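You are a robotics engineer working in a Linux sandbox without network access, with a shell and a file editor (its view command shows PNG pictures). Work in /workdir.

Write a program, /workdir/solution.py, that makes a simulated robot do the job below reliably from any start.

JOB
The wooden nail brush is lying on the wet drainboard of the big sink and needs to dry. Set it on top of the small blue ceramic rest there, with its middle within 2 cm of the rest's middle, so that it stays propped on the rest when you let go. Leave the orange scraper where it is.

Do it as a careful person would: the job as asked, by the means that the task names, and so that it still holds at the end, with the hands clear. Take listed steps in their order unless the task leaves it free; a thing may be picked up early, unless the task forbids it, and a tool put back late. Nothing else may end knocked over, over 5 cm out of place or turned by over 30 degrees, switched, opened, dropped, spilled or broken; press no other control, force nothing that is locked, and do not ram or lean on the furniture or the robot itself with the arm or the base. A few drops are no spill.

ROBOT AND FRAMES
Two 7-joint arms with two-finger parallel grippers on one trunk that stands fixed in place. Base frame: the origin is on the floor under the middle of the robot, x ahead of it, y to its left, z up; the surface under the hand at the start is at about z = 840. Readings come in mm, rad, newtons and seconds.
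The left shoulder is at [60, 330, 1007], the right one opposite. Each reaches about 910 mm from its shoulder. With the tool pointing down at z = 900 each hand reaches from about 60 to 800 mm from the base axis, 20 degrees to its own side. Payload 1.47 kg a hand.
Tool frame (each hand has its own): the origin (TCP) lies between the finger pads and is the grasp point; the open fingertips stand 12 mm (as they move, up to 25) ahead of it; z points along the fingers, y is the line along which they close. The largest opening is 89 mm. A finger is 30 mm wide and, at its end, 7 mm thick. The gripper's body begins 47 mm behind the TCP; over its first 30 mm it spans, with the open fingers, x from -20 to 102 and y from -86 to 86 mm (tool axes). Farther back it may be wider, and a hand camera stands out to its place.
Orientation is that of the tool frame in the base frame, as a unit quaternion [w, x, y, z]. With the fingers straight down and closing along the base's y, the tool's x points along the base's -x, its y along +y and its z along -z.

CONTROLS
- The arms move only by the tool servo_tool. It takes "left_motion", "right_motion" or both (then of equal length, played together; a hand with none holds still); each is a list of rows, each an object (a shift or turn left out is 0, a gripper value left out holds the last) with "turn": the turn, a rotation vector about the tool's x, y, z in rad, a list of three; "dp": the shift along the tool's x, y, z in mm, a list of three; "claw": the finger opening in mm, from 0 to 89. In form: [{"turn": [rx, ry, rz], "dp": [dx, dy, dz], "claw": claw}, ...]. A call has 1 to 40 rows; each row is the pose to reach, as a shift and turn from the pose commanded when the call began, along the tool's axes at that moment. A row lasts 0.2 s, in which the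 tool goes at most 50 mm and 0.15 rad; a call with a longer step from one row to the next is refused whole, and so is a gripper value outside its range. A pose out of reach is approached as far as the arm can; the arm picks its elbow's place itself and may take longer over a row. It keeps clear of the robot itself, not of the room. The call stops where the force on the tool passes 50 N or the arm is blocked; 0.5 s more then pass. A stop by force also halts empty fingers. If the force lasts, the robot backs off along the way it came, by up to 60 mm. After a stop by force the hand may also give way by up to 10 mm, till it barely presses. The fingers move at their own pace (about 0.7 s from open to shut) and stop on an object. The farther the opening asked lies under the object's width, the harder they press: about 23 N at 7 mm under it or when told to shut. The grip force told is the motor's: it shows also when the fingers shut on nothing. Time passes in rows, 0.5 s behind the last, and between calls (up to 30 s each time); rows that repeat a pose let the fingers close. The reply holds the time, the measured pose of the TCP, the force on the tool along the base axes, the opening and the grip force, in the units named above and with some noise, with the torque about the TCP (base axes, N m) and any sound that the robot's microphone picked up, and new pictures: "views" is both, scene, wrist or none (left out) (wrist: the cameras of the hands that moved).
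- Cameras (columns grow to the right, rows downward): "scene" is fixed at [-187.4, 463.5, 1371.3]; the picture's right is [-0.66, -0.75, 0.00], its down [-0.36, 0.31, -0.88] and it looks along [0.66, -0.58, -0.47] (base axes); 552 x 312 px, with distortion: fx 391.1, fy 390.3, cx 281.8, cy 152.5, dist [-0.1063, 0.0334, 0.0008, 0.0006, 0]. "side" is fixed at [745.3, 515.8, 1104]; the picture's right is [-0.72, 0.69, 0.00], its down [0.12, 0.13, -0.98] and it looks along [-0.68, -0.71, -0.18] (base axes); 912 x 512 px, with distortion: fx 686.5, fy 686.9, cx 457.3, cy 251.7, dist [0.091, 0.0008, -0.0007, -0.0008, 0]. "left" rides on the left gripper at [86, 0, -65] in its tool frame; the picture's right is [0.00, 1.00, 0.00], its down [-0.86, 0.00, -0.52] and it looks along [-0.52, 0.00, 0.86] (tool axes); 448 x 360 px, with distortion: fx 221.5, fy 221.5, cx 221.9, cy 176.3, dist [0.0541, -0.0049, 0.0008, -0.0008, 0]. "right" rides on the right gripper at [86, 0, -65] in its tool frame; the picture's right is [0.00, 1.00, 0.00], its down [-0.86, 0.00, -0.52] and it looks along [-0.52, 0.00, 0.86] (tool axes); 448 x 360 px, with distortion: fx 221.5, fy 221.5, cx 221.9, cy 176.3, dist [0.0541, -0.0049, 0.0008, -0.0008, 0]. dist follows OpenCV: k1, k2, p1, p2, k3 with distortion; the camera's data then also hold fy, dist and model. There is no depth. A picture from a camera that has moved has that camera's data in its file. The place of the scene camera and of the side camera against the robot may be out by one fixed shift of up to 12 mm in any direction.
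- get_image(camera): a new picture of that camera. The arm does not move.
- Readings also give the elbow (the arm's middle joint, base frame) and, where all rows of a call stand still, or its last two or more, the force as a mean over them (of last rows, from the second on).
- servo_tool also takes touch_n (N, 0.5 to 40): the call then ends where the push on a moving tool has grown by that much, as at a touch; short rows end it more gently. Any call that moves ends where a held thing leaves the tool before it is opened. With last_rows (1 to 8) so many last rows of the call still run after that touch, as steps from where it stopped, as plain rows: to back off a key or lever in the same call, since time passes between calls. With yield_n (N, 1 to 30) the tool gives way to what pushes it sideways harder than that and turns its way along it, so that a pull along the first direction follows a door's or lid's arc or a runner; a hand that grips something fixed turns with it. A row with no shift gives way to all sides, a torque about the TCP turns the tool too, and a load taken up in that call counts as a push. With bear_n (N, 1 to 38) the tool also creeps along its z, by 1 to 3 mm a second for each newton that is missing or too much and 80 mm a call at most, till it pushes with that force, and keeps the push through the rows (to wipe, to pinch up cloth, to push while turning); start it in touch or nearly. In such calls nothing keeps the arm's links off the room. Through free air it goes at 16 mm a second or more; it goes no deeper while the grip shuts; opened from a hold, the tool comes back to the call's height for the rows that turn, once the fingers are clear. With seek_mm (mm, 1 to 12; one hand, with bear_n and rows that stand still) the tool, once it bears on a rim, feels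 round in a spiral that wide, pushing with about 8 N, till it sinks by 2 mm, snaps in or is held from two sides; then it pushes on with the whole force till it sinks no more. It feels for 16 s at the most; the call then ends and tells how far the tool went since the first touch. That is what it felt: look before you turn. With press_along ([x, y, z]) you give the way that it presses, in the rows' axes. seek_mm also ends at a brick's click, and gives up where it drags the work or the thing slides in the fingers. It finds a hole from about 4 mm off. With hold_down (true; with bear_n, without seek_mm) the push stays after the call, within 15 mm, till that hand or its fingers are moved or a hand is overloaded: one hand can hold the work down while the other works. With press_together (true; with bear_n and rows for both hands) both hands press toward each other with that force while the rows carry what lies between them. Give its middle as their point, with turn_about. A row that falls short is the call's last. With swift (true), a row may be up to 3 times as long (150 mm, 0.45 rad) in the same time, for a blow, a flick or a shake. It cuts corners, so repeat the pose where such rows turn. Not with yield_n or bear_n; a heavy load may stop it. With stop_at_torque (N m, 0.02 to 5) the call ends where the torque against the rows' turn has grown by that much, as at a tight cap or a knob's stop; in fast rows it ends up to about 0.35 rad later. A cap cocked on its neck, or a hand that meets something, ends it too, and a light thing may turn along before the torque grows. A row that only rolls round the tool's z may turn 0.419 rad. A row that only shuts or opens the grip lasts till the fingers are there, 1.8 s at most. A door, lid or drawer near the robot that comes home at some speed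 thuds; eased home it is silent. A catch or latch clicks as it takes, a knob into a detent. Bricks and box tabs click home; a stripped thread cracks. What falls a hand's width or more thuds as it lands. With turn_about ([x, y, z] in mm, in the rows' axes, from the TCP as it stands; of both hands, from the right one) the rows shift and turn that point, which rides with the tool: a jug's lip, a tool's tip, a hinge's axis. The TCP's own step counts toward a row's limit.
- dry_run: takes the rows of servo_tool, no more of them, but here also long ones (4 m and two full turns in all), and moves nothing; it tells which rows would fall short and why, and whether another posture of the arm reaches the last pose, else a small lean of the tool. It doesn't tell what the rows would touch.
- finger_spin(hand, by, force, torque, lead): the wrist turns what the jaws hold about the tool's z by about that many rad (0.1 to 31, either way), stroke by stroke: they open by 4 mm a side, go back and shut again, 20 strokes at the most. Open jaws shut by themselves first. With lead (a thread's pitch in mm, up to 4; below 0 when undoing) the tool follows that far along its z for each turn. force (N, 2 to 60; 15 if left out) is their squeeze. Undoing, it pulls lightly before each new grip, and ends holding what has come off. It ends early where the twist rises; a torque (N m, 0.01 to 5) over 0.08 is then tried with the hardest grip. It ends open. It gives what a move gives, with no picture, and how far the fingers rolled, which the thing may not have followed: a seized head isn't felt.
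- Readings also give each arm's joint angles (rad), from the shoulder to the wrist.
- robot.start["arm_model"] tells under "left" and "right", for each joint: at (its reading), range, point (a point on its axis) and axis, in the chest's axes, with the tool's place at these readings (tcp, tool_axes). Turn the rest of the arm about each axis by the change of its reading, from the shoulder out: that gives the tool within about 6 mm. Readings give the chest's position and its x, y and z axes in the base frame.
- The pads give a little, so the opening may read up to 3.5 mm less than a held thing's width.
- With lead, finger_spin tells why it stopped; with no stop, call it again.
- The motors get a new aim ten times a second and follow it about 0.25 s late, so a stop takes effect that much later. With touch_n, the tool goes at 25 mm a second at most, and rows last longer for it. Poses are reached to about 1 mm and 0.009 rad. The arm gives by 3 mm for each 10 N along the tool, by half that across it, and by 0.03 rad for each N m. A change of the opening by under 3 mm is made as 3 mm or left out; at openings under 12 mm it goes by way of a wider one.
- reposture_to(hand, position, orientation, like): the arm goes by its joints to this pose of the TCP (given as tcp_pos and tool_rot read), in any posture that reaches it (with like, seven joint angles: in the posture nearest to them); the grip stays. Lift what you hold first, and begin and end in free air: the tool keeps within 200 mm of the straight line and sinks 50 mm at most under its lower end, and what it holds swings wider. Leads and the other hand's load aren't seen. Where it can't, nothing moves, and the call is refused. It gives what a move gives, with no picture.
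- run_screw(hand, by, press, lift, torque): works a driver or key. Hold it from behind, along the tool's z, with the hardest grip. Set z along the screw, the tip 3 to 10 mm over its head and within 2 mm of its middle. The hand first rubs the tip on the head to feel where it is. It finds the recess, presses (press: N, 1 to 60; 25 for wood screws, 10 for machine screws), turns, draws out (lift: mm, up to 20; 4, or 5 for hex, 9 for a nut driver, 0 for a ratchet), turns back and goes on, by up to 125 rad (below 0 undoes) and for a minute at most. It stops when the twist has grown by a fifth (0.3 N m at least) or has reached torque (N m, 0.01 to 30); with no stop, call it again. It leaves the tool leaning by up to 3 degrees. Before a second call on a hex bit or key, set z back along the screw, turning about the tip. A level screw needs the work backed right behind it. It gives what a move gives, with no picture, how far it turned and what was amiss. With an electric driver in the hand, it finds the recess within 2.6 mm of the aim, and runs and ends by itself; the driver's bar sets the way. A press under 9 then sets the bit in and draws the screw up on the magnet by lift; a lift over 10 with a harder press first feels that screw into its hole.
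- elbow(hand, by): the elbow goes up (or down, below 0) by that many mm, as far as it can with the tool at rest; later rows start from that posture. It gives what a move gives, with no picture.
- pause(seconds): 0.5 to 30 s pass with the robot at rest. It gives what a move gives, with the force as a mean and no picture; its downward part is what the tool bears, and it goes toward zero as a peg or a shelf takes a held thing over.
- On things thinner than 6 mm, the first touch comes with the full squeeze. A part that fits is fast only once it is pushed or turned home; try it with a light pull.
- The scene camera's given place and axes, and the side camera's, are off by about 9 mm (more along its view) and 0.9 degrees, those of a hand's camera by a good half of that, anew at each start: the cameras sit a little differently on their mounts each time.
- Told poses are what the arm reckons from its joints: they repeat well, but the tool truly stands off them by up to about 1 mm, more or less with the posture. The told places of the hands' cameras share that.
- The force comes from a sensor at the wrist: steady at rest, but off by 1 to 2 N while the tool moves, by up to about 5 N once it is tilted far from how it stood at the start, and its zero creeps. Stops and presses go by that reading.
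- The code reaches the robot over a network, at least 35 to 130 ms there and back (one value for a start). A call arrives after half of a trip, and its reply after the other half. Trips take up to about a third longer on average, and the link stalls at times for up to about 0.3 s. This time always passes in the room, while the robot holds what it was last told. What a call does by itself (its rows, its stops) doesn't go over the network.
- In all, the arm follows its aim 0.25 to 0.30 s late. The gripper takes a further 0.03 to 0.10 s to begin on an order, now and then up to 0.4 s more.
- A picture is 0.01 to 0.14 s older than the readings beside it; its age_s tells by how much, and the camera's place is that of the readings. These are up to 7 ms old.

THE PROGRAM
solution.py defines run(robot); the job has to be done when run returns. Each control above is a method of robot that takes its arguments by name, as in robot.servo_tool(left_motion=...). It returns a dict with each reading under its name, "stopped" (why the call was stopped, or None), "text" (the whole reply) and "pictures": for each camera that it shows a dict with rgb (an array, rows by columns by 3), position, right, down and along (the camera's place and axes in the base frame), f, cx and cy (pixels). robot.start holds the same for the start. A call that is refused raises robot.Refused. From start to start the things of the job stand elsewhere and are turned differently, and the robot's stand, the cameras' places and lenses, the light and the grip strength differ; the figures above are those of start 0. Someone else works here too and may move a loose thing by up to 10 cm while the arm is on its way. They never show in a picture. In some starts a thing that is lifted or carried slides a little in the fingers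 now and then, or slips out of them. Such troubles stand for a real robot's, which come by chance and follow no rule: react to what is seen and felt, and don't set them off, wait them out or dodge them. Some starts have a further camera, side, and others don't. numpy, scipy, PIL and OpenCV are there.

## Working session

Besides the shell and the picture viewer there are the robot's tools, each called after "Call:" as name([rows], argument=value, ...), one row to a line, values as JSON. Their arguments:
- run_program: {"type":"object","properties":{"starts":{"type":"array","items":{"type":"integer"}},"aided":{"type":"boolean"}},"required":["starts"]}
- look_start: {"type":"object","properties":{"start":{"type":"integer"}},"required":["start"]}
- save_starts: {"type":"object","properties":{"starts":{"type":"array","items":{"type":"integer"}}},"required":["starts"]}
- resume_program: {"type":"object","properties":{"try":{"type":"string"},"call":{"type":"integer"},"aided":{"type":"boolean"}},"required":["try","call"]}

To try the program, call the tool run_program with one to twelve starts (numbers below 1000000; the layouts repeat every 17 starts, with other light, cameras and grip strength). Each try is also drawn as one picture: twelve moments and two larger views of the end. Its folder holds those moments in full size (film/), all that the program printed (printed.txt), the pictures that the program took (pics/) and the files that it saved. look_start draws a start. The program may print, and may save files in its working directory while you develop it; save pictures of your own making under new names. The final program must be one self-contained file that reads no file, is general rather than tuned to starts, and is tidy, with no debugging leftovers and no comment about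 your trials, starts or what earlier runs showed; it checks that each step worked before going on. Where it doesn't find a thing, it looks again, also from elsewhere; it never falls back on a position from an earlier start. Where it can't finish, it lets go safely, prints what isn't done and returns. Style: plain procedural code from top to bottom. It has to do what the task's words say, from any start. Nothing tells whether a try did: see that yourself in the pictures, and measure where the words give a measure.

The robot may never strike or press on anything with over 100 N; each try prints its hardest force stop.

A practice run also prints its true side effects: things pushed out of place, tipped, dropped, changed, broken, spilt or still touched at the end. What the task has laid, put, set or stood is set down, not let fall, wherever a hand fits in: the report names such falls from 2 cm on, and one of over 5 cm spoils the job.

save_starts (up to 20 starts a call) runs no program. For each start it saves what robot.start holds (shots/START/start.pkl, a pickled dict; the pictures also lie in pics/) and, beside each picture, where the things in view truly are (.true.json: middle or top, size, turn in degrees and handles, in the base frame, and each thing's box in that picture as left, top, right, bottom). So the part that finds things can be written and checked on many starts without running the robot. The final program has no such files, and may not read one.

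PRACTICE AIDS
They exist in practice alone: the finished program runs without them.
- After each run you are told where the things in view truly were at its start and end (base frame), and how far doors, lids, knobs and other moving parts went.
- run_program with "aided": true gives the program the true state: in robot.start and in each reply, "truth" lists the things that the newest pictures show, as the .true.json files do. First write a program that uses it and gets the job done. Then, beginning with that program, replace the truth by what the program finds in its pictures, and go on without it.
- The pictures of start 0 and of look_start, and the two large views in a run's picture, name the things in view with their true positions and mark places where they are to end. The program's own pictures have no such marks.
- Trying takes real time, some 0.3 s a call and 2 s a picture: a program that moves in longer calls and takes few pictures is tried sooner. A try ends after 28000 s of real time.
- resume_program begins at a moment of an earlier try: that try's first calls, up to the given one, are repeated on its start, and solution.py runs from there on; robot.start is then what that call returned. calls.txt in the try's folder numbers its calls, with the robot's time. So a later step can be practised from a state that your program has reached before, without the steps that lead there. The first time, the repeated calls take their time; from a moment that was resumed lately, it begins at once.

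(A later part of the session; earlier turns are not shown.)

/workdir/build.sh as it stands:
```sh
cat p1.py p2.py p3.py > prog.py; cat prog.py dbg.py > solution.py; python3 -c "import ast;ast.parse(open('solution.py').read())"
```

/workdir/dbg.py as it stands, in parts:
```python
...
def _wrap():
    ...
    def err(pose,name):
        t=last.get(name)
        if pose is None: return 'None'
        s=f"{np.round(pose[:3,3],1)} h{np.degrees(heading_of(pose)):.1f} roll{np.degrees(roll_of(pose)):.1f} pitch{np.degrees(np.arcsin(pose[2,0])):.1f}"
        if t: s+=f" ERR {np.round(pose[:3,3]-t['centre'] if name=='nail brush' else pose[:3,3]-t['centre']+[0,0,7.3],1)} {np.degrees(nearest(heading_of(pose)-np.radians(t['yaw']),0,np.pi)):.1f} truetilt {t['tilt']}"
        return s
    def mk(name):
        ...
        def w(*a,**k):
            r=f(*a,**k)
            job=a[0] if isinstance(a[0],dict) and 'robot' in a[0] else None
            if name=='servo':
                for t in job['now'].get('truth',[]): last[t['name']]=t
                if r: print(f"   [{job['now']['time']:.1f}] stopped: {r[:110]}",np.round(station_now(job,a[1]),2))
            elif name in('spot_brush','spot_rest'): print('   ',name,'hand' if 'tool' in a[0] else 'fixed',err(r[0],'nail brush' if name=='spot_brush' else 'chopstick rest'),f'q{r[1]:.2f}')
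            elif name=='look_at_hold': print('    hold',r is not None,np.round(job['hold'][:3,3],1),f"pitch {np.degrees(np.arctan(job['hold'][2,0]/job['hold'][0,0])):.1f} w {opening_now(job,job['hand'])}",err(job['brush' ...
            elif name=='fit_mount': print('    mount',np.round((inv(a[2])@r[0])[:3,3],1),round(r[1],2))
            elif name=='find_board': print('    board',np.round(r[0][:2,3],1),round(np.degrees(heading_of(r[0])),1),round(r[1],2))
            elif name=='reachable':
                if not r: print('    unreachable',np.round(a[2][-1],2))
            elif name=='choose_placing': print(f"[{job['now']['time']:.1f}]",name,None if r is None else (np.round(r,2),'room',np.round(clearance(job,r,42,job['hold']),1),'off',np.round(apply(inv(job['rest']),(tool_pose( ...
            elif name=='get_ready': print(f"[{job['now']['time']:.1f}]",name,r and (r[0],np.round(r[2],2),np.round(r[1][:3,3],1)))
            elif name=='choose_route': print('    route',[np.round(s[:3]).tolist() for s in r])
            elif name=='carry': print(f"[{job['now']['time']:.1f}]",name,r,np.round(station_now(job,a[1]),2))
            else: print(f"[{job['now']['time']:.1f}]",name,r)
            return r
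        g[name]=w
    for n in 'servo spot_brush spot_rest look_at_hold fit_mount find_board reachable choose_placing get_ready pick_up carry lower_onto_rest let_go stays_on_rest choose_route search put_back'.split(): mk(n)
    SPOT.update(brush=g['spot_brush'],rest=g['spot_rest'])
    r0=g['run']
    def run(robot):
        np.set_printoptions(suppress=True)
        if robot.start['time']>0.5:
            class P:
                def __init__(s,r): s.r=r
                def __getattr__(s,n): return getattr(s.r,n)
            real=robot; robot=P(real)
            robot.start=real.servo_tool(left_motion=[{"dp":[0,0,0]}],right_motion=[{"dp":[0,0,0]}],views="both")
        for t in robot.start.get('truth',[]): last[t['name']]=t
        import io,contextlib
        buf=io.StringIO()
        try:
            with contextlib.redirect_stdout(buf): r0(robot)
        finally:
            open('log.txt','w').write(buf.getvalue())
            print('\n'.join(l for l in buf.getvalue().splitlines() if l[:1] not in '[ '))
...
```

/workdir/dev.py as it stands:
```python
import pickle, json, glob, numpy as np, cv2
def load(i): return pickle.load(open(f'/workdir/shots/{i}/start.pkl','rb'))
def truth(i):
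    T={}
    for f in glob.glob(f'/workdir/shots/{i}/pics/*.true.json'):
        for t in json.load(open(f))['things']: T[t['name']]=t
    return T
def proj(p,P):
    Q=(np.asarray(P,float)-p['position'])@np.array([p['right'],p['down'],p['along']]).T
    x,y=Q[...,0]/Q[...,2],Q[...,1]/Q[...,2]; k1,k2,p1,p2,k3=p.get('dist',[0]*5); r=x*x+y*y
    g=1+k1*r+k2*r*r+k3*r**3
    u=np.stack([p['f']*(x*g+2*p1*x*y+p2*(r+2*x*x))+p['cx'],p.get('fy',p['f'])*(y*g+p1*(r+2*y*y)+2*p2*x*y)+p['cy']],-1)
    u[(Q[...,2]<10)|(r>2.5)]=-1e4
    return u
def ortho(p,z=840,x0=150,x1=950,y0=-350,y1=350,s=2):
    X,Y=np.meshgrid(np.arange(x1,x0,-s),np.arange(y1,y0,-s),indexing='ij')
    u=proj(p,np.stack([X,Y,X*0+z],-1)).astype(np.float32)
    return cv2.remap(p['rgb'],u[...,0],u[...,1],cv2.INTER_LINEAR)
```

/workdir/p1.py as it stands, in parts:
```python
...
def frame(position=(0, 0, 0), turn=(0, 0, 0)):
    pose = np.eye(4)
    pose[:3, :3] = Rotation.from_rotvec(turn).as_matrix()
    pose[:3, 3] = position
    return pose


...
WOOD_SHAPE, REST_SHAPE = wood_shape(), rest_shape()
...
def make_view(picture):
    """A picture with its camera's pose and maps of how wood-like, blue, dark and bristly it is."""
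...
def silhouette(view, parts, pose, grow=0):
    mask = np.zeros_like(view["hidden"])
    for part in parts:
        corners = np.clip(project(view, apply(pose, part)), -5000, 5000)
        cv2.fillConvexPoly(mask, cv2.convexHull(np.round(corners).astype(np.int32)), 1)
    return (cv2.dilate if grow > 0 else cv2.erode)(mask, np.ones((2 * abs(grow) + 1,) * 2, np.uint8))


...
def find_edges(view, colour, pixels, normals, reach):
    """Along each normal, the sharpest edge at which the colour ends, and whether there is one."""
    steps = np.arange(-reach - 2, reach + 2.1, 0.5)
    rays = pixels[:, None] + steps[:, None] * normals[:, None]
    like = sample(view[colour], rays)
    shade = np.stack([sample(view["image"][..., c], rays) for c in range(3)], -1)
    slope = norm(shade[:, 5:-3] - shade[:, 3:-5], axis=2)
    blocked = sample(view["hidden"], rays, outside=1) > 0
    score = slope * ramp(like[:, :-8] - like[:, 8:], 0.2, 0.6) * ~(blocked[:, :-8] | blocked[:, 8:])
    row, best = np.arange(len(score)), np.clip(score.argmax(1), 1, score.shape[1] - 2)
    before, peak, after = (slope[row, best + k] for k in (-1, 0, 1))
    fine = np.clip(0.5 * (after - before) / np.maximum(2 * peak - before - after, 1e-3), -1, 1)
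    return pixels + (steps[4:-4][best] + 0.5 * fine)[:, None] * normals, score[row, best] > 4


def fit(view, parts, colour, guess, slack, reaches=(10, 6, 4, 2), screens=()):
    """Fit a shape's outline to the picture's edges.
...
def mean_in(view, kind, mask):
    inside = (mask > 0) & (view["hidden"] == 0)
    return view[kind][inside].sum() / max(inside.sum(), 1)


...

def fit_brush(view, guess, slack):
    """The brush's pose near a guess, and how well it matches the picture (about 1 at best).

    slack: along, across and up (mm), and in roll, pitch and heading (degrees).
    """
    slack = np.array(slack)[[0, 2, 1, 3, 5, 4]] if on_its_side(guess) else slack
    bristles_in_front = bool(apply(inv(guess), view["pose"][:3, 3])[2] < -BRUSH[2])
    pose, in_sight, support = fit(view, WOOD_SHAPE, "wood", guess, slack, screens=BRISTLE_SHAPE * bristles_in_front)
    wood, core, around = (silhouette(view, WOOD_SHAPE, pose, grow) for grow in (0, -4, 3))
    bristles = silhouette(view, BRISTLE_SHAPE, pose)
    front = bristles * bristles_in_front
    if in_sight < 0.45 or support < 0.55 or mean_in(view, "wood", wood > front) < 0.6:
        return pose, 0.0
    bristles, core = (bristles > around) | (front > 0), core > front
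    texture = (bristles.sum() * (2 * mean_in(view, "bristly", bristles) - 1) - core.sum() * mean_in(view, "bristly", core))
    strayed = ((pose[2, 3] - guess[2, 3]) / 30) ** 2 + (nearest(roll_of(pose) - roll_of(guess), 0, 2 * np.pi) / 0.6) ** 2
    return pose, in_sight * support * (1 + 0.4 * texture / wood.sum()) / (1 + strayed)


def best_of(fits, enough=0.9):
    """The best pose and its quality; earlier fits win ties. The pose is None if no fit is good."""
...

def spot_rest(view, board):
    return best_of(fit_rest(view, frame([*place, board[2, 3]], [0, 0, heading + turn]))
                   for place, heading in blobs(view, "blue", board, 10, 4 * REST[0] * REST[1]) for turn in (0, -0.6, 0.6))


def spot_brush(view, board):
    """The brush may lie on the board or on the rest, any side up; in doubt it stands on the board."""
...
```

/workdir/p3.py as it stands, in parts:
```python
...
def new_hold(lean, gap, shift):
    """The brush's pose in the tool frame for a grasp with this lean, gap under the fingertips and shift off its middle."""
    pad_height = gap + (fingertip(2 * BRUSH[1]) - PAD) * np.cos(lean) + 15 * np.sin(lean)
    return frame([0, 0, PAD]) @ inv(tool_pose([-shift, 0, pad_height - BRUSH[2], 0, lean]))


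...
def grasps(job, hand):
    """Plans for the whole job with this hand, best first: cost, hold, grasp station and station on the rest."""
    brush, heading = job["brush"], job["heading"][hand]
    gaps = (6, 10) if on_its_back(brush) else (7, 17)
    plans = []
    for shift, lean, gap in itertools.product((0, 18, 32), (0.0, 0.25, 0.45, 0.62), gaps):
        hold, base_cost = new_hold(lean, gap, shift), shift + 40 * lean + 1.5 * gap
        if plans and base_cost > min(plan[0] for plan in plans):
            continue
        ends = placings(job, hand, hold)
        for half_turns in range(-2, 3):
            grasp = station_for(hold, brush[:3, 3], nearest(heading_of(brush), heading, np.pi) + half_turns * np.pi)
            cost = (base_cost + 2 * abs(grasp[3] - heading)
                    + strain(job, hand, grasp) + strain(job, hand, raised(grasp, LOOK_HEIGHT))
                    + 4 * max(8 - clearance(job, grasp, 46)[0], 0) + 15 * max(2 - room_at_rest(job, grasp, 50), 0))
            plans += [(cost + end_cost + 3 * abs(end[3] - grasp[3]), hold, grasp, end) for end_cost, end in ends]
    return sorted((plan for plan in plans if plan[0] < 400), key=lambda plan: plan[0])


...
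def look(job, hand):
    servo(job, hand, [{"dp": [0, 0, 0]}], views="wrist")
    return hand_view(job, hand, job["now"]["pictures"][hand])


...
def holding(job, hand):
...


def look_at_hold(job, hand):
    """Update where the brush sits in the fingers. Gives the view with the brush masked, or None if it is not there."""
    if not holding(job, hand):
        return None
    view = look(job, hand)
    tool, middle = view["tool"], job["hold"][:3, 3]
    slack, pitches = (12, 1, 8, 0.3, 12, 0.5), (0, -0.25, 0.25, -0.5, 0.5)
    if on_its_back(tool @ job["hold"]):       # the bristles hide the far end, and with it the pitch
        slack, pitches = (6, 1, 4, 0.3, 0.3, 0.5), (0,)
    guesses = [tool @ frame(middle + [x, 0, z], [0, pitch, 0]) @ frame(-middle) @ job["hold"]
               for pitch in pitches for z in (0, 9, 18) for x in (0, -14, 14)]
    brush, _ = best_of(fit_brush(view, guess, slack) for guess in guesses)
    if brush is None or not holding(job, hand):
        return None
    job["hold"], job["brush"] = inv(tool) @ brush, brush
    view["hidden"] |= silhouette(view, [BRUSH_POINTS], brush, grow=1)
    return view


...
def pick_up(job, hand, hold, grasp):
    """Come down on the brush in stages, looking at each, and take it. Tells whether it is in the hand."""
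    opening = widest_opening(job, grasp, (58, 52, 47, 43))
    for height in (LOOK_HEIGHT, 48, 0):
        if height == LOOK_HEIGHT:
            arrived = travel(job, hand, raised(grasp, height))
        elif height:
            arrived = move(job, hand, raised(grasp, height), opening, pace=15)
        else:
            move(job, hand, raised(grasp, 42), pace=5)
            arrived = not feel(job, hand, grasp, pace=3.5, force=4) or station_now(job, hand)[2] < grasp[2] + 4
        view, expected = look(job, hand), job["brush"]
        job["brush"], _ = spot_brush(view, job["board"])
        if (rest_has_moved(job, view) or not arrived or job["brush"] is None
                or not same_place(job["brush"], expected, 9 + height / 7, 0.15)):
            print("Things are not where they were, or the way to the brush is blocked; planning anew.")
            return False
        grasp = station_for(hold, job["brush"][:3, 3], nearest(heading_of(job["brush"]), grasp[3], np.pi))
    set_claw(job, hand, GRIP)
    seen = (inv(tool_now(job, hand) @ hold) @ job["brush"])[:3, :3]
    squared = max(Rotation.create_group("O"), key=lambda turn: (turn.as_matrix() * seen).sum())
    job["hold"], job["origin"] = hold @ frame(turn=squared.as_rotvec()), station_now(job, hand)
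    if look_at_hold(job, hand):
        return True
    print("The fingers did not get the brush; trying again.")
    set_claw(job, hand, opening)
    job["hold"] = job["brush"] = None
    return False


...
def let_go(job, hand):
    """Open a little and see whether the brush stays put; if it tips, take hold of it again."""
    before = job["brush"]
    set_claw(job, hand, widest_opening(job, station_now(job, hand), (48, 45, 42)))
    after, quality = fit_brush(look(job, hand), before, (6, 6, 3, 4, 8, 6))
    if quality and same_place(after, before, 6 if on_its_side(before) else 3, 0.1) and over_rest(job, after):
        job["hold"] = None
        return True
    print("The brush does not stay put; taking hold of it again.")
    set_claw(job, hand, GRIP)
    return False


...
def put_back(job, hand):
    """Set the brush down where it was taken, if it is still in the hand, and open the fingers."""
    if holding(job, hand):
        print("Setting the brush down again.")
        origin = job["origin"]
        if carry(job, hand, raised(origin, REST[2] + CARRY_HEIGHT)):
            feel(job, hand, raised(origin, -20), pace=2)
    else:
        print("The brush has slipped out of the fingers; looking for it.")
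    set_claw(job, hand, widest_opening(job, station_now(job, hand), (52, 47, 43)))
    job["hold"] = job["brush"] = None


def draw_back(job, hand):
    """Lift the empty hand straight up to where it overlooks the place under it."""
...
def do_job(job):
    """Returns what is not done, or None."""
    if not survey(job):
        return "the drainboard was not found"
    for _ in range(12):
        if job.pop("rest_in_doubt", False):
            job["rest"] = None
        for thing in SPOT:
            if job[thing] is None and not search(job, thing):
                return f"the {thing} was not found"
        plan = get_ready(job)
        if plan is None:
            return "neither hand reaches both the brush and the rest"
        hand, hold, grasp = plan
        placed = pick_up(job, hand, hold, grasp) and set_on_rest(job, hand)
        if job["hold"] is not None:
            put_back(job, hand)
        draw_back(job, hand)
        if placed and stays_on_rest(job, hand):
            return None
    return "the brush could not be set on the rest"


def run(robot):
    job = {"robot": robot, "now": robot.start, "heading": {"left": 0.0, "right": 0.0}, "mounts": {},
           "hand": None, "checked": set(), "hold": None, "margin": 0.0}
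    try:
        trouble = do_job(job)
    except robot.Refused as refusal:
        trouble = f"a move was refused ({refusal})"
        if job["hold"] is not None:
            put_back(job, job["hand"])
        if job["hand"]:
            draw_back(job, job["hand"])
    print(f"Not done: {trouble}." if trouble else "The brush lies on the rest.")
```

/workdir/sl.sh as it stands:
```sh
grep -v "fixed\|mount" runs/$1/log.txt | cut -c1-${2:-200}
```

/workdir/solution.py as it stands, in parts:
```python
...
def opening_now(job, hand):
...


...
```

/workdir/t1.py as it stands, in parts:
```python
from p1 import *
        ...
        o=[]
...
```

View /workdir/v/lean.png

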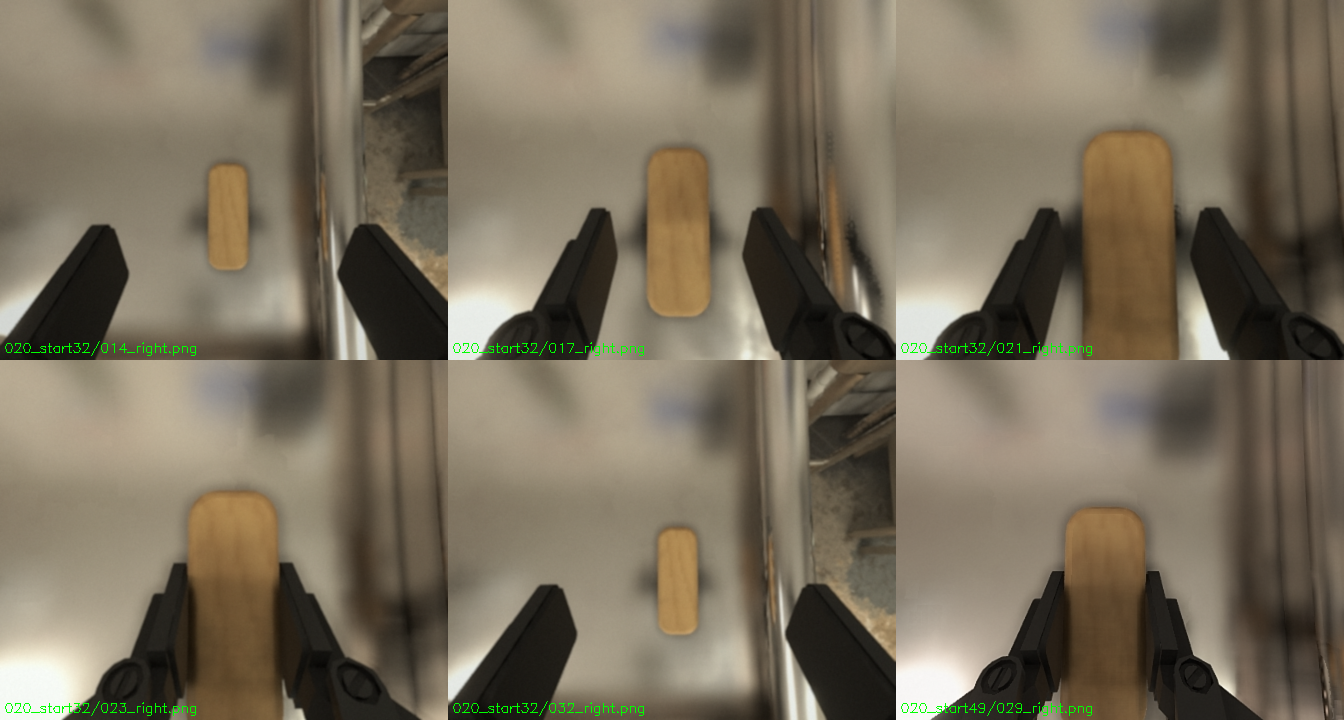

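```bash
cd /workdir && python3 - <<'E'
d=open('dbg.py').read()
def rep(s,a,b):
    assert s.count(a)==1,(s.count(a),a)
    return s.replace(a,b)
d=rep(d,"    r0=g['run']\n",'''    store=[]; hv=g['hand_view']
    def hand_view(job,hand,picture):
        v=hv(job,hand,picture)
        store.append(dict(pic=picture,pose=v['pose'].copy(),hidden=v['hidden'].copy(),tool=v['tool'].copy(),hold=None if job['hold'] is None else job['hold'].copy(),
            opening=opening_now(job,hand),truth=job['now'].get('truth'),board=job.get('board'),time=job['now']['time'],rest=job.get('rest')))
        return v
    g['hand_view']=hand_view
    r0=g['run']
''')
d=rep(d,"            open('log.txt','w')","            import pickle; pickle.dump(store,open('views.pkl','wb'))\n            open('log.txt','w')")
open('dbg.py','w').write(d)
p3=open('p3.py').read()
open('p3.py','w').write(p3)
E
sh build.sh; sed -i 's/for _ in range(12):/for _ in range(3):/' solution.py
```

```text
(no output)
```

Call:
run_program(starts=[32,49,66,83], aided=true)

```text
start 32: the program ran to its end; ended at 66 s after 36 calls; force stops 0; side effects: none; picture: runs/021_start32/film.png
truly, at the start (base frame, mm): nail brush middle [350.0, -95.0, 857.0], turned 180.0 degrees; chopstick rest middle [819.0, -94.0, 847.0], turned -115.0 degrees; dough scraper middle [728.0, 20.0, 841.0], turned 180.0 degrees
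truly, at the end (base frame, mm): nail brush middle [323.0, -20.0, 857.0], turned 176.0 degrees; chopstick rest middle [819.0, -94.0, 847.0], turned -115.0 degrees; dough scraper middle [728.0, 20.0, 841.0], turned 180.0 degrees
Things are not where they were, or the way to the brush is blocked; planning anew.
Things are not where they were, or the way to the brush is blocked; planning anew.
Setting the brush down again.
Not done: the brush could not be set on the rest.

start 49: the program ran to its end; ended at 142 s after 70 calls; force stops 0; side effects: none; picture: runs/021_start49/film.png
truly, at the start (base frame, mm): nail brush middle [350.0, -95.0, 857.0], turned 180.0 degrees; chopstick rest middle [819.0, -94.0, 847.0], turned -115.0 degrees
truly, at the end (base frame, mm): nail brush middle [351.0, -96.0, 857.0], turned 180.0 degrees; chopstick rest middle [819.0, -94.0, 847.0], turned -115.0 degrees; dough scraper middle [728.0, 20.0, 841.0], turned 180.0 degrees
truly, parts that move: hand sink hot tap turns from 0 (shut) to 80 (open) degrees: 0 at the start, 0 to 0 on the way, 0 at the end
Setting the brush down again.
Setting the brush down again.
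Setting the brush down again.
Not done: the brush could not be set on the rest.

start 66: the program ran to its end; ended at 70 s after 33 calls; force stops 0; side effects: none; picture: runs/021_start66/film.png
truly, at the start (base frame, mm): nail brush middle [350.0, -95.0, 857.0], turned 180.0 degrees; chopstick rest middle [819.0, -94.0, 847.0], turned -115.0 degrees; dough scraper middle [728.0, 20.0, 841.0], turned 180.0 degrees
truly, at the end (base frame, mm): nail brush middle [819.0, -94.0, 872.0], turned 45.0 degrees; chopstick rest middle [819.0, -94.0, 847.0], turned -115.0 degrees; dough scraper middle [728.0, 20.0, 841.0], turned 180.0 degrees; hand sink hot tap middle [944.0, -450.0, 952.0], turned to 0.0 degrees (shut 0.0, open 80.0)
truly, parts that move: hand sink hot tap turns from 0 (shut) to 80 (open) degrees: 0 at the start, 0 to 0 on the way, 0 at the end
The brush lies on the rest.

start 83: the program ran to its end; ended at 123 s after 64 calls; force stops 0; side effects: none; picture: runs/021_start83/film.png
truly, at the start (base frame, mm): nail brush middle [350.0, -95.0, 857.0], turned 180.0 degrees; chopstick rest middle [819.0, -94.0, 847.0], turned -115.0 degrees
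truly, at the end (base frame, mm): nail brush middle [351.0, -93.0, 857.0], turned 180.0 degrees; chopstick rest middle [819.0, -94.0, 847.0], turned -115.0 degrees; dough scraper middle [728.0, 20.0, 841.0], turned 180.0 degrees
Setting the brush down again.
Setting the brush down again.
Setting the brush down again.
Not done: the brush could not be set on the rest.
```

```bash
cd /workdir && cat > t5.py <<'E'
exec(open('p1.py').read())
import pickle,sys
np.set_printoptions(suppress=True)
def load(d):
    v=make_view(d['pic']); v.update({k:d[k] for k in('pose','hidden','tool')}); return v
ims=[]
for r in sys.argv[1:]:
    for k,d in enumerate(pickle.load(open(f'runs/{r}/views.pkl','rb'))):
        if d['hold'] is None or d['opening']>40 or d['opening']<29: continue
        v=load(d); t=[x for x in d['truth'] if x['name']=='nail brush']
        if not t: continue
        t=t[0]; g=d['tool']@d['hold']
        im=d['pic']['rgb'][...,::-1].copy()
        for pitch,col in((0,(0,255,0)),(-0.25,(255,0,0)),(0.25,(0,0,255))):
            m=d['hold'][:3,3]; g=d['tool']@frame(m,[0,pitch,0])@frame(-m)@d['hold']
            p,s,u=fit(v,WOOD_SHAPE,'wood',g,(12,1,8,.3,12,.5))
            print(r,k,'p0',pitch,'err',np.round(p[:3,3]-t['centre'],1),'pitch',round(np.degrees(np.arcsin(p[2,0])),1),'sight %.2f support %.2f'%(s,u),'q %.2f'%fit_brush(v,g,(12,1,8,.3,12,.5))[1])
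            cv2.drawContours(im,cv2.findContours(silhouette(v,WOOD_SHAPE,p),0,1)[0],-1,col,1)
        im[d['hidden']>0]//=2
        ims.append(im[60:,100:350])
ims=ims[:10]; ims+=[ims[0]*0]*(10-len(ims))
cv2.imwrite('v/t5.png',np.vstack([np.hstack(ims[:5]),np.hstack(ims[5:])]))
E
python3 t5.py 021_start32 021_start66 021_start49 021_start83
```

```text
021_start32 11 p0 0 err [ 1.   0.3 -5.1] pitch 7.2 sight 0.57 support 0.66 q 0.37
021_start32 11 p0 -0.25 err [-0.7  0.3 -1.3] pitch 0.2 sight 0.34 support 1.00 q 0.00
021_start32 11 p0 0.25 err [ 2.4 -0.6 -9. ] pitch 16.5 sight 0.65 support 0.63 q 0.38
021_start66 6 p0 0 err [ 0.3 -0.3 -0.7] pitch -0.5 sight 0.47 support 0.99 q 0.47
021_start66 6 p0 -0.25 err [ 0.3 -0.3 -0.8] pitch -0.4 sight 0.47 support 0.99 q 0.47
021_start66 6 p0 0.25 err [ 0.3 -0.3 -0.7] pitch -0.6 sight 0.47 support 0.99 q 0.46
021_start66 7 p0 0 err [ 0.8  0.  -0.3] pitch -0.2 sight 0.47 support 1.00 q 0.47
021_start66 7 p0 -0.25 err [ 0.8  0.  -0.3] pitch -0.1 sight 0.47 support 1.00 q 0.47
021_start66 7 p0 0.25 err [ 0.8  0.  -0.3] pitch -0.3 sight 0.47 support 1.00 q 0.47
021_start66 8 p0 0 err [-0.1  0.2 -0.8] pitch -0.3 sight 0.47 support 1.00 q 0.47
021_start66 8 p0 -0.25 err [-0.1  0.2 -0.8] pitch -0.2 sight 0.47 support 1.00 q 0.47
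021_start66 8 p0 0.25 err [-0.1  0.2 -0.7] pitch -0.4 sight 0.47 support 1.00 q 0.47
021_start66 9 p0 0 err [ 0.3 -0.1 -0.5] pitch -0.1 sight 0.47 support 1.00 q 0.47
021_start66 9 p0 -0.25 err [ 0.3 -0.1 -0.5] pitch -0.0 sight 0.47 support 1.00 q 0.47
021_start66 9 p0 0.25 err [ 0.3 -0.1 -0.4] pitch -0.2 sight 0.47 support 1.00 q 0.47
021_start49 6 p0 0 err [-3.1 -0.3 -6.8] pitch -13.0 sight 0.57 support 0.70 q 0.38
021_start49 6 p0 -0.25 err [ 0.1 -0.5 -0.5] pitch -0.1 sight 0.33 support 1.00 q 0.00
021_start49 6 p0 0.25 err [-3.2 -0.3 -7. ] pitch -13.4 sight 0.56 support 0.70 q 0.38
021_start49 7 p0 0 err [ 0.9  0.9 -9.4] pitch -3.6 sight 0.59 support 0.73 q 0.43
021_start49 7 p0 -0.25 err [ 0.9  0.9 -9.6] pitch -3.5 sight 0.59 support 0.70 q 0.41
021_start49 7 p0 0.25 err [  1.    1.4 -10.3] pitch -7.6 sight 0.63 support 0.64 q 0.40
021_start49 13 p0 0 err [  3.4   1.2 -10.9] pitch 22.2 sight 0.64 support 0.60 q 0.33
021_start49 13 p0 -0.25 err [-1.3  0.6 -0.9] pitch 1.5 sight 0.30 support 0.95 q 0.00
021_start49 13 p0 0.25 err [  3.6   1.2 -11.1] pitch 22.9 sight 0.66 support 0.63 q 0.35
021_start49 19 p0 0 err [  3.7   0.8 -11.1] pitch 21.4 sight 0.64 support 0.59 q 0.34
021_start49 19 p0 -0.25 err [  3.4   0.9 -10.6] pitch 19.6 sight 0.63 support 0.61 q 0.35
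021_start49 19 p0 0.25 err [  3.8   0.8 -11. ] pitch 21.7 sight 0.64 support 0.56 q 0.32
021_start83 6 p0 0 err [-0.2  0.  -0.6] pitch 0.1 sight 0.34 support 0.97 q 0.00
021_start83 6 p0 -0.25 err [-0.3  0.  -0.7] pitch 0.1 sight 0.34 support 0.97 q 0.00
021_start83 6 p0 0.25 err [ -4.7   0.5 -10.4] pitch -21.5 sight 0.60 support 0.68 q 0.36
021_start83 12 p0 0 err [  5.3  -0.2 -11.8] pitch 25.0 sight 0.62 support 0.65 q 0.36
021_start83 12 p0 -0.25 err [-0.1  0.1 -1.3] pitch 1.3 sight 0.34 support 0.79 q 0.00
021_start83 12 p0 0.25 err [  5.2  -0.2 -11.8] pitch 24.9 sight 0.62 support 0.64 q 0.35
021_start83 18 p0 0 err [-1.  -0.4 -1.2] pitch 2.3 sight 0.33 support 0.94 q 0.00
021_start83 18 p0 -0.25 err [-1.1 -0.4 -1.2] pitch 2.1 sight 0.33 support 0.92 q 0.00
021_start83 18 p0 0.25 err [  4.   -0.9 -11.7] pitch 25.8 sight 0.64 support 0.61 q 0.34
```

View /workdir/v/t5.png

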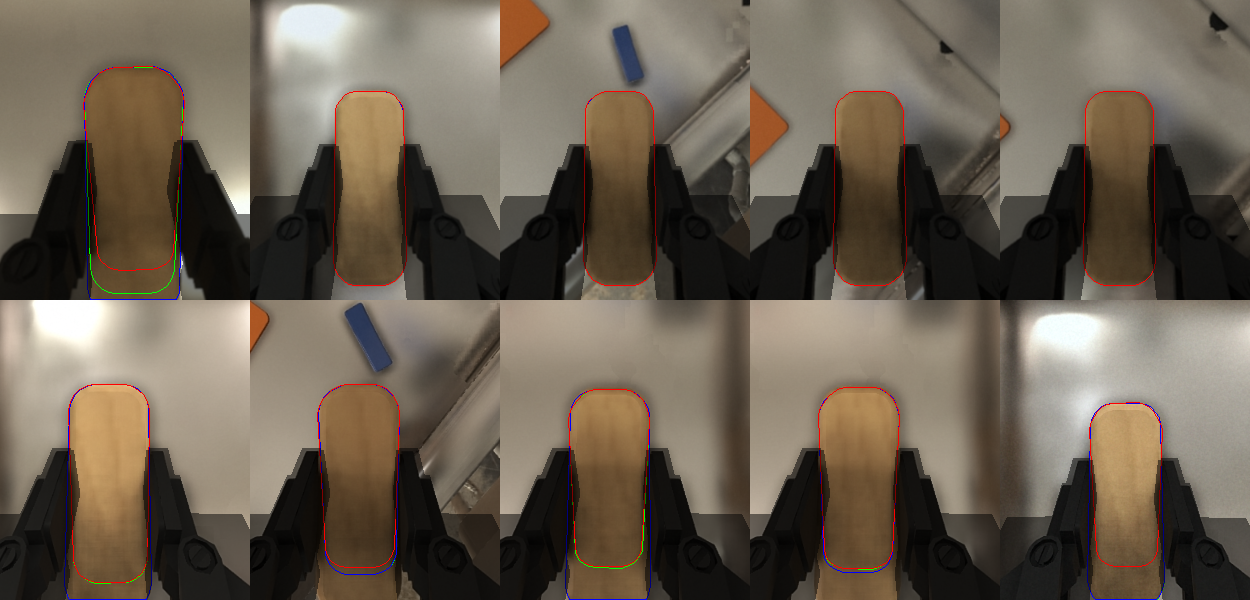

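```bash
cd /workdir && python3 - <<'E'
p1=open('p1.py').read(); p3=open('p3.py').read()
def rep(s,a,b):
    assert s.count(a)==1,(s.count(a),a)
    return s.replace(a,b)
p1=rep(p1,"def fit_brush(view, guess, slack):","def fit_brush(view, guess, slack, full_sight=1.0):")
p1=rep(p1,'''    slack: along, across and up (mm), and in roll, pitch and heading (degrees).
''','''    slack: along, across and up (mm), and in roll, pitch and heading (degrees).
    full_sight: the share of the outline that counts as the whole brush being in sight.
''')
p1=rep(p1,'''    front = bristles * bristles_in_front
''','''    front, in_sight = bristles * bristles_in_front, min(in_sight / full_sight, 1.0)
''')
p1=rep(p1,'''def spot_rest(view, board):''','''def follow_brush(view, guesses, slack=(6, 6, 3, 4, 8, 6)):
    """The pose of a brush between the fingers, which hide much of it, or None."""
    return best_of(fit_brush(view, guess, slack, full_sight=0.3) for guess in guesses)[0]


def spot_rest(view, board):''')
p3=rep(p3,"    brush, _ = best_of(fit_brush(view, guess, slack) for guess in guesses)\n","    brush = follow_brush(view, guesses, slack)\n")
p3=rep(p3,'''        job["brush"], _ = spot_brush(view, job["board"])
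        if (rest_has''','''        job["brush"] = spot_brush(view, job["board"])[0] if height else follow_brush(view, [expected])
        if (rest_has''')
p3=rep(p3,'''    after, quality = fit_brush(look(job, hand), before, (6, 6, 3, 4, 8, 6))
    if quality and same_place''','''    after = follow_brush(look(job, hand), [before])
    if after is not None and same_place''')
open('p1.py','w').write(p1); open('p3.py','w').write(p3)
d=open('dbg.py').read()
d=rep(d,"            elif name=='look_at_hold':","            elif name=='follow_brush':\n                if len(a)<3: print('    follow',err(r,'nail brush'))\n            elif name=='look_at_hold':")
d=rep(d,"stays_on_rest choose_route","stays_on_rest follow_brush choose_route")
open('dbg.py','w').write(d)
E
sh build.sh
cat > t6.py <<'E'
# offline check of the in-hand fit on logged views
exec(open('p1.py').read())
import pickle,sys,time
np.set_printoptions(suppress=True)
def load(d):
    v=make_view(d['pic']); v.update({k:d[k] for k in('pose','hidden','tool')}); return v
for r in sys.argv[1:]:
    for k,d in enumerate(pickle.load(open(f'runs/{r}/views.pkl','rb'))):
        if d['hold'] is None or d['opening']>40 or d['opening']<29: continue
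        v=load(d); t=[x for x in d['truth'] if x['name']=='nail brush']
        if not t: continue
        t=t[0]; m=d['hold'][:3,3]; t0=time.time()
        G=[d['tool']@frame(m+[x,0,z],[0,pitch,0])@frame(-m)@d['hold'] for pitch in (0,-.25,.25,-.5,.5) for z in (0,9,18) for x in (0,-14,14)]
        p,q=best_of(fit_brush(v,g,(12,1,8,.3,12,.5),.3) for g in G)
        if p is None: print(r,k,'NONE'); continue
        _,s,u=fit(v,WOOD_SHAPE,'wood',p,(1,1,1,.3,1,.5),(2,))
        print(r,k,'err',np.round(p[:3,3]-t['centre'],1),'pitch',round(np.degrees(np.arcsin(p[2,0])),1),'tilt',t['tilt'],'sight %.2f support %.2f wood %.2f q %.2f  %.1fs'%(s,u,mean_in(v,'wood',silhouette(v,WOOD_SHAPE,p)),q,time.time()-t0))
E
python3 t6.py 021_start32 021_start66 021_start49 021_start83
```

```text
021_start32 11 err [-0.6  0.3 -1.5] pitch 0.6 tilt 0 sight 0.34 support 0.99 wood 0.96 q 0.94  0.1s
021_start66 6 err [ 0.3 -0.3 -0.7] pitch -0.5 tilt 0 sight 0.47 support 0.99 wood 0.97 q 0.99  0.0s
021_start66 7 err [ 0.8  0.  -0.3] pitch -0.2 tilt 1 sight 0.47 support 1.00 wood 0.90 q 1.00  0.0s
021_start66 8 err [-0.1  0.2 -0.8] pitch -0.3 tilt 1 sight 0.47 support 1.00 wood 0.88 q 1.00  0.0s
021_start66 9 err [ 0.3 -0.1 -0.5] pitch -0.1 tilt 1 sight 0.47 support 1.00 wood 0.91 q 1.00  0.0s
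021_start49 6 err [ 0.1 -0.5 -0.5] pitch -0.1 tilt 0 sight 0.33 support 1.00 wood 0.98 q 1.00  0.4s
021_start49 7 err [ 0.9  0.9 -9.4] pitch -3.6 tilt 13 sight 0.58 support 0.72 wood 0.94 q 0.72  2.1s
021_start49 13 err [-1.3  0.6 -0.9] pitch 1.5 tilt 0 sight 0.31 support 0.97 wood 0.97 q 0.95  0.5s
021_start49 19 err [-1.8  0.2  2.4] pitch -6.3 tilt 0 sight 0.30 support 0.92 wood 0.97 q 0.94  1.3s
021_start83 6 err [-0.2  0.  -0.6] pitch 0.1 tilt 0 sight 0.34 support 0.97 wood 0.98 q 0.97  0.0s
021_start83 12 err [-0.   0.1 -1.2] pitch 1.0 tilt 0 sight 0.33 support 0.89 wood 0.96 q 0.83  2.0s
021_start83 18 err [-1.  -0.4 -1.2] pitch 2.3 tilt 0 sight 0.33 support 0.91 wood 0.96 q 0.94  0.1s
```

```bash
cd /workdir && python3 - <<'E'
p1=open('p1.py').read()
def rep(s,a,b):
    assert s.count(a)==1,(s.count(a),a)
    return s.replace(a,b)
p1=rep(p1,'''    return pixels + (steps[4:-4][best] + 0.5 * fine)[:, None] * normals, score[row, best] > 4
''','''    found = (score[row, best] > 4) & ~blocked[:, len(steps) // 2]
    return pixels + (steps[4:-4][best] + 0.5 * fine)[:, None] * normals, found
''')
open('p1.py','w').write(p1)
E
python3 t6.py 021_start32 021_start66 021_start49 021_start83; sh sl.sh 021_start66 | grep get_ready; python3 t1.py 0 1 2 3 4 5 6 7 8 9 10 11 12 13 14 15 16 2>&1 | tail -60 | cut -c1-150
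```

```text
021_start32 11 err [-0.6  0.3 -1.5] pitch 0.5 tilt 0 sight 0.34 support 0.99 wood 0.96 q 0.98  0.0s
021_start66 6 err [ 0.3 -0.3 -0.7] pitch -0.5 tilt 0 sight 0.47 support 0.99 wood 0.97 q 0.99  0.0s
021_start66 7 err [ 0.8  0.  -0.3] pitch -0.2 tilt 1 sight 0.47 support 1.00 wood 0.90 q 1.00  0.0s
021_start66 8 err [-0.1  0.2 -0.8] pitch -0.3 tilt 1 sight 0.47 support 1.00 wood 0.88 q 1.00  0.0s
021_start66 9 err [ 0.3 -0.1 -0.5] pitch -0.1 tilt 1 sight 0.47 support 1.00 wood 0.91 q 1.00  0.0s
021_start49 6 err [ 0.1 -0.4 -0.5] pitch -0.1 tilt 0 sight 0.33 support 1.00 wood 0.98 q 1.00  0.0s
021_start49 7 err [-0.8 -0.4  1. ] pitch 16.6 tilt 13 sight 0.32 support 1.00 wood 0.94 q 0.93  1.1s
021_start49 13 err [-1.3  0.7 -0.9] pitch 1.6 tilt 0 sight 0.31 support 0.97 wood 0.97 q 0.95  0.0s
021_start49 19 err [-0.9  0.2 -1.5] pitch 1.3 tilt 0 sight 0.32 support 0.94 wood 0.97 q 0.90  0.0s
021_start83 6 err [-0.2  0.  -0.6] pitch 0.1 tilt 0 sight 0.34 support 0.97 wood 0.98 q 0.95  0.0s
021_start83 12 err [ 0.4  0.1 -1.2] pitch 0.2 tilt 0 sight 0.33 support 1.00 wood 0.96 q 0.89  1.7s
021_start83 18 err [-1.1 -0.5 -1.2] pitch 2.2 tilt 0 sight 0.33 support 0.95 wood 0.96 q 0.92  0.0s
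[12.1] get_ready ('right', array([355.61, -94.92, 875.52,  -0.03,   0.62]), array([-4.6,  0. , 19.5]))
0 nail  scene: 18.4mm -3d z857 r0 q0.96 | right: 1.1mm -1d z848 r-0 q0.86 | left: - | side: 9.0mm -2d z856 r1 q1.05
1 nail  scene: 12.3mm 0d z858 r-0 q0.98 | right: 2.5mm 0d z857 r0 q0.97 | left: 3.1mm -1d z860 r-0 q0.58 | side: 8.6mm -0d z855 r-3 q0.97
2 nail  scene: 13.9mm -6d z859 r2 q0.93 | right: 2.7mm 1d z859 r0 q0.93 | left: 1.5mm -1d z857 r-0 q0.96 | side: 14.8mm -5d z862 r-1 q0.98
3 nail  scene: 6.2mm -1d z859 r0 q0.99 | right: 2.4mm 0d z856 r-0 q0.87 | left: 5.8mm -2d z858 r-0 q0.97 | side: 12.4mm 1d z852 r4 q0.64
4 nail  scene: 10.9mm 1d z856 r1 q0.98 | right: 3.8mm -0d z856 r0 q0.78 | left: - | side: 3.7mm 2d z860 r-0 q0.97
5 nail  scene: 18.8mm 4d z858 r-1 q0.92 | right: - | left: 4.0mm -0d z859 r-2 q0.77 | side: 11.2mm -1d z859 r-1 q0.87
6 nail  scene: 29.3mm -1d z850 r3 q0.85 | right: 1.9mm 2d z853 r-2 q0.62 | left: 2.7mm 1d z854 r-0 q0.80 | side: 7.0mm -2d z861 r-0 q1.01
7 nail  scene: - | right: 7.0mm 0d z856 r-0 q0.97 | left: 7.2mm -1d z858 r-0 q0.90 | side: 3.8mm 3d z860 r2 q0.93
8 nail  scene: 12.0mm -5d z854 r-0 q0.95 | right: 5.5mm 1d z860 r-0 q0.59 | left: 4.0mm -2d z858 r0 q0.88 | side: 17.8mm -1d z860 r3 q0.84
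9 nail  scene: 7.0mm 3d z853 r0 q0.87 | right: 7.3mm 1d z862 r-0 q0.93 | left: - | side: 5.4mm -12d z857 r1 q1.02
10 nail  scene: 1.8mm -1d z852 r-1 q0.93 | right: 3.9mm -0d z857 r-0 q0.97 | left: 3.1mm -1d z857 r0 q0.98 | side: 13.4mm 0d z860 r1 q0.96
11 nail  scene: 25.4mm 1d z854 r-3 q0.96 | right: 0.7mm 1d z857 r1 q0.97 | left: 5.2mm -1d z853 r1 q0.98 | side: 12.9mm 2d z861 r1 q0.98
12 nail  scene: 5.5mm -1d z853 r3 q0.89 | right: 2.0mm 1d z858 r-0 q0.98 | left: 2.1mm -0d z849 r0 q0.91 | side: 13.4mm -3d z865 r-3 q0.92
13 nail  scene: 6.4mm 4d z855 r1 q0.92 | right: 5.4mm -1d z864 r180 q0.47 | left: 3.8mm -1d z856 r-1 q0.94 | side: 4.8mm -6d z859 r-1 q0.87
14 nail  scene: 14.2mm -1d z854 r0 q0.81 | right: 0.7mm 1d z857 r-1 q0.83 | left: 2.7mm 3d z852 r-0 q0.84 | side: 29.7mm -2d z858 r-1 q0.98
15 nail  scene: 27.2mm -3d z860 r-1 q0.90 | right: 1.5mm -1d z857 r-0 q0.97 | left: 1.2mm -2d z856 r-0 q0.96 | side: 8.9mm 0d z859 r1 q0.96
16 nail  scene: 11.2mm -1d z856 r-0 q0.94 | right: 9.0mm 2d z866 r2 q0.92 | left: 5.8mm -2d z857 r-0 q1.00 | side: 12.7mm -1d z861 r-1 q0.92
```

```bash
cd /workdir && python3 - <<'E'
p3=open('p3.py').read()
def rep(s,a,b):
    assert s.count(a)==1,(s.count(a),a)
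    return s.replace(a,b)
p3=rep(p3,'''        hold, base_cost = new_hold(lean, gap, shift), shift + 40 * lean + 1.5 * gap
''','''        hold = new_hold(lean, gap, shift)
        base_cost = shift + 40 * lean + 1.5 * gap + 30 * sum(np.allclose(hold, other) for other in job["poor_holds"])
''')
p3=rep(p3,'''        view, expected = look(job, hand), job["brush"]
''','''        if not arrived:
            job["poor_holds"].append(hold)
        view, expected = look(job, hand), job["brush"]
''')
p3=rep(p3,'''        if job["hold"] is not None:
            put_back(job, hand)
        draw_back(job, hand)
''','''        if holding(job, hand):
            job["poor_holds"].append(hold)
        if job["hold"] is not None:
            put_back(job, hand)
        draw_back(job, hand)
''')
p3=rep(p3,'"hold": None, "margin": 0.0}','"hold": None, "poor_holds": [], "margin": 0.0}')
open('p3.py','w').write(p3)
E
sh build.sh
```

```text
(no output)
```

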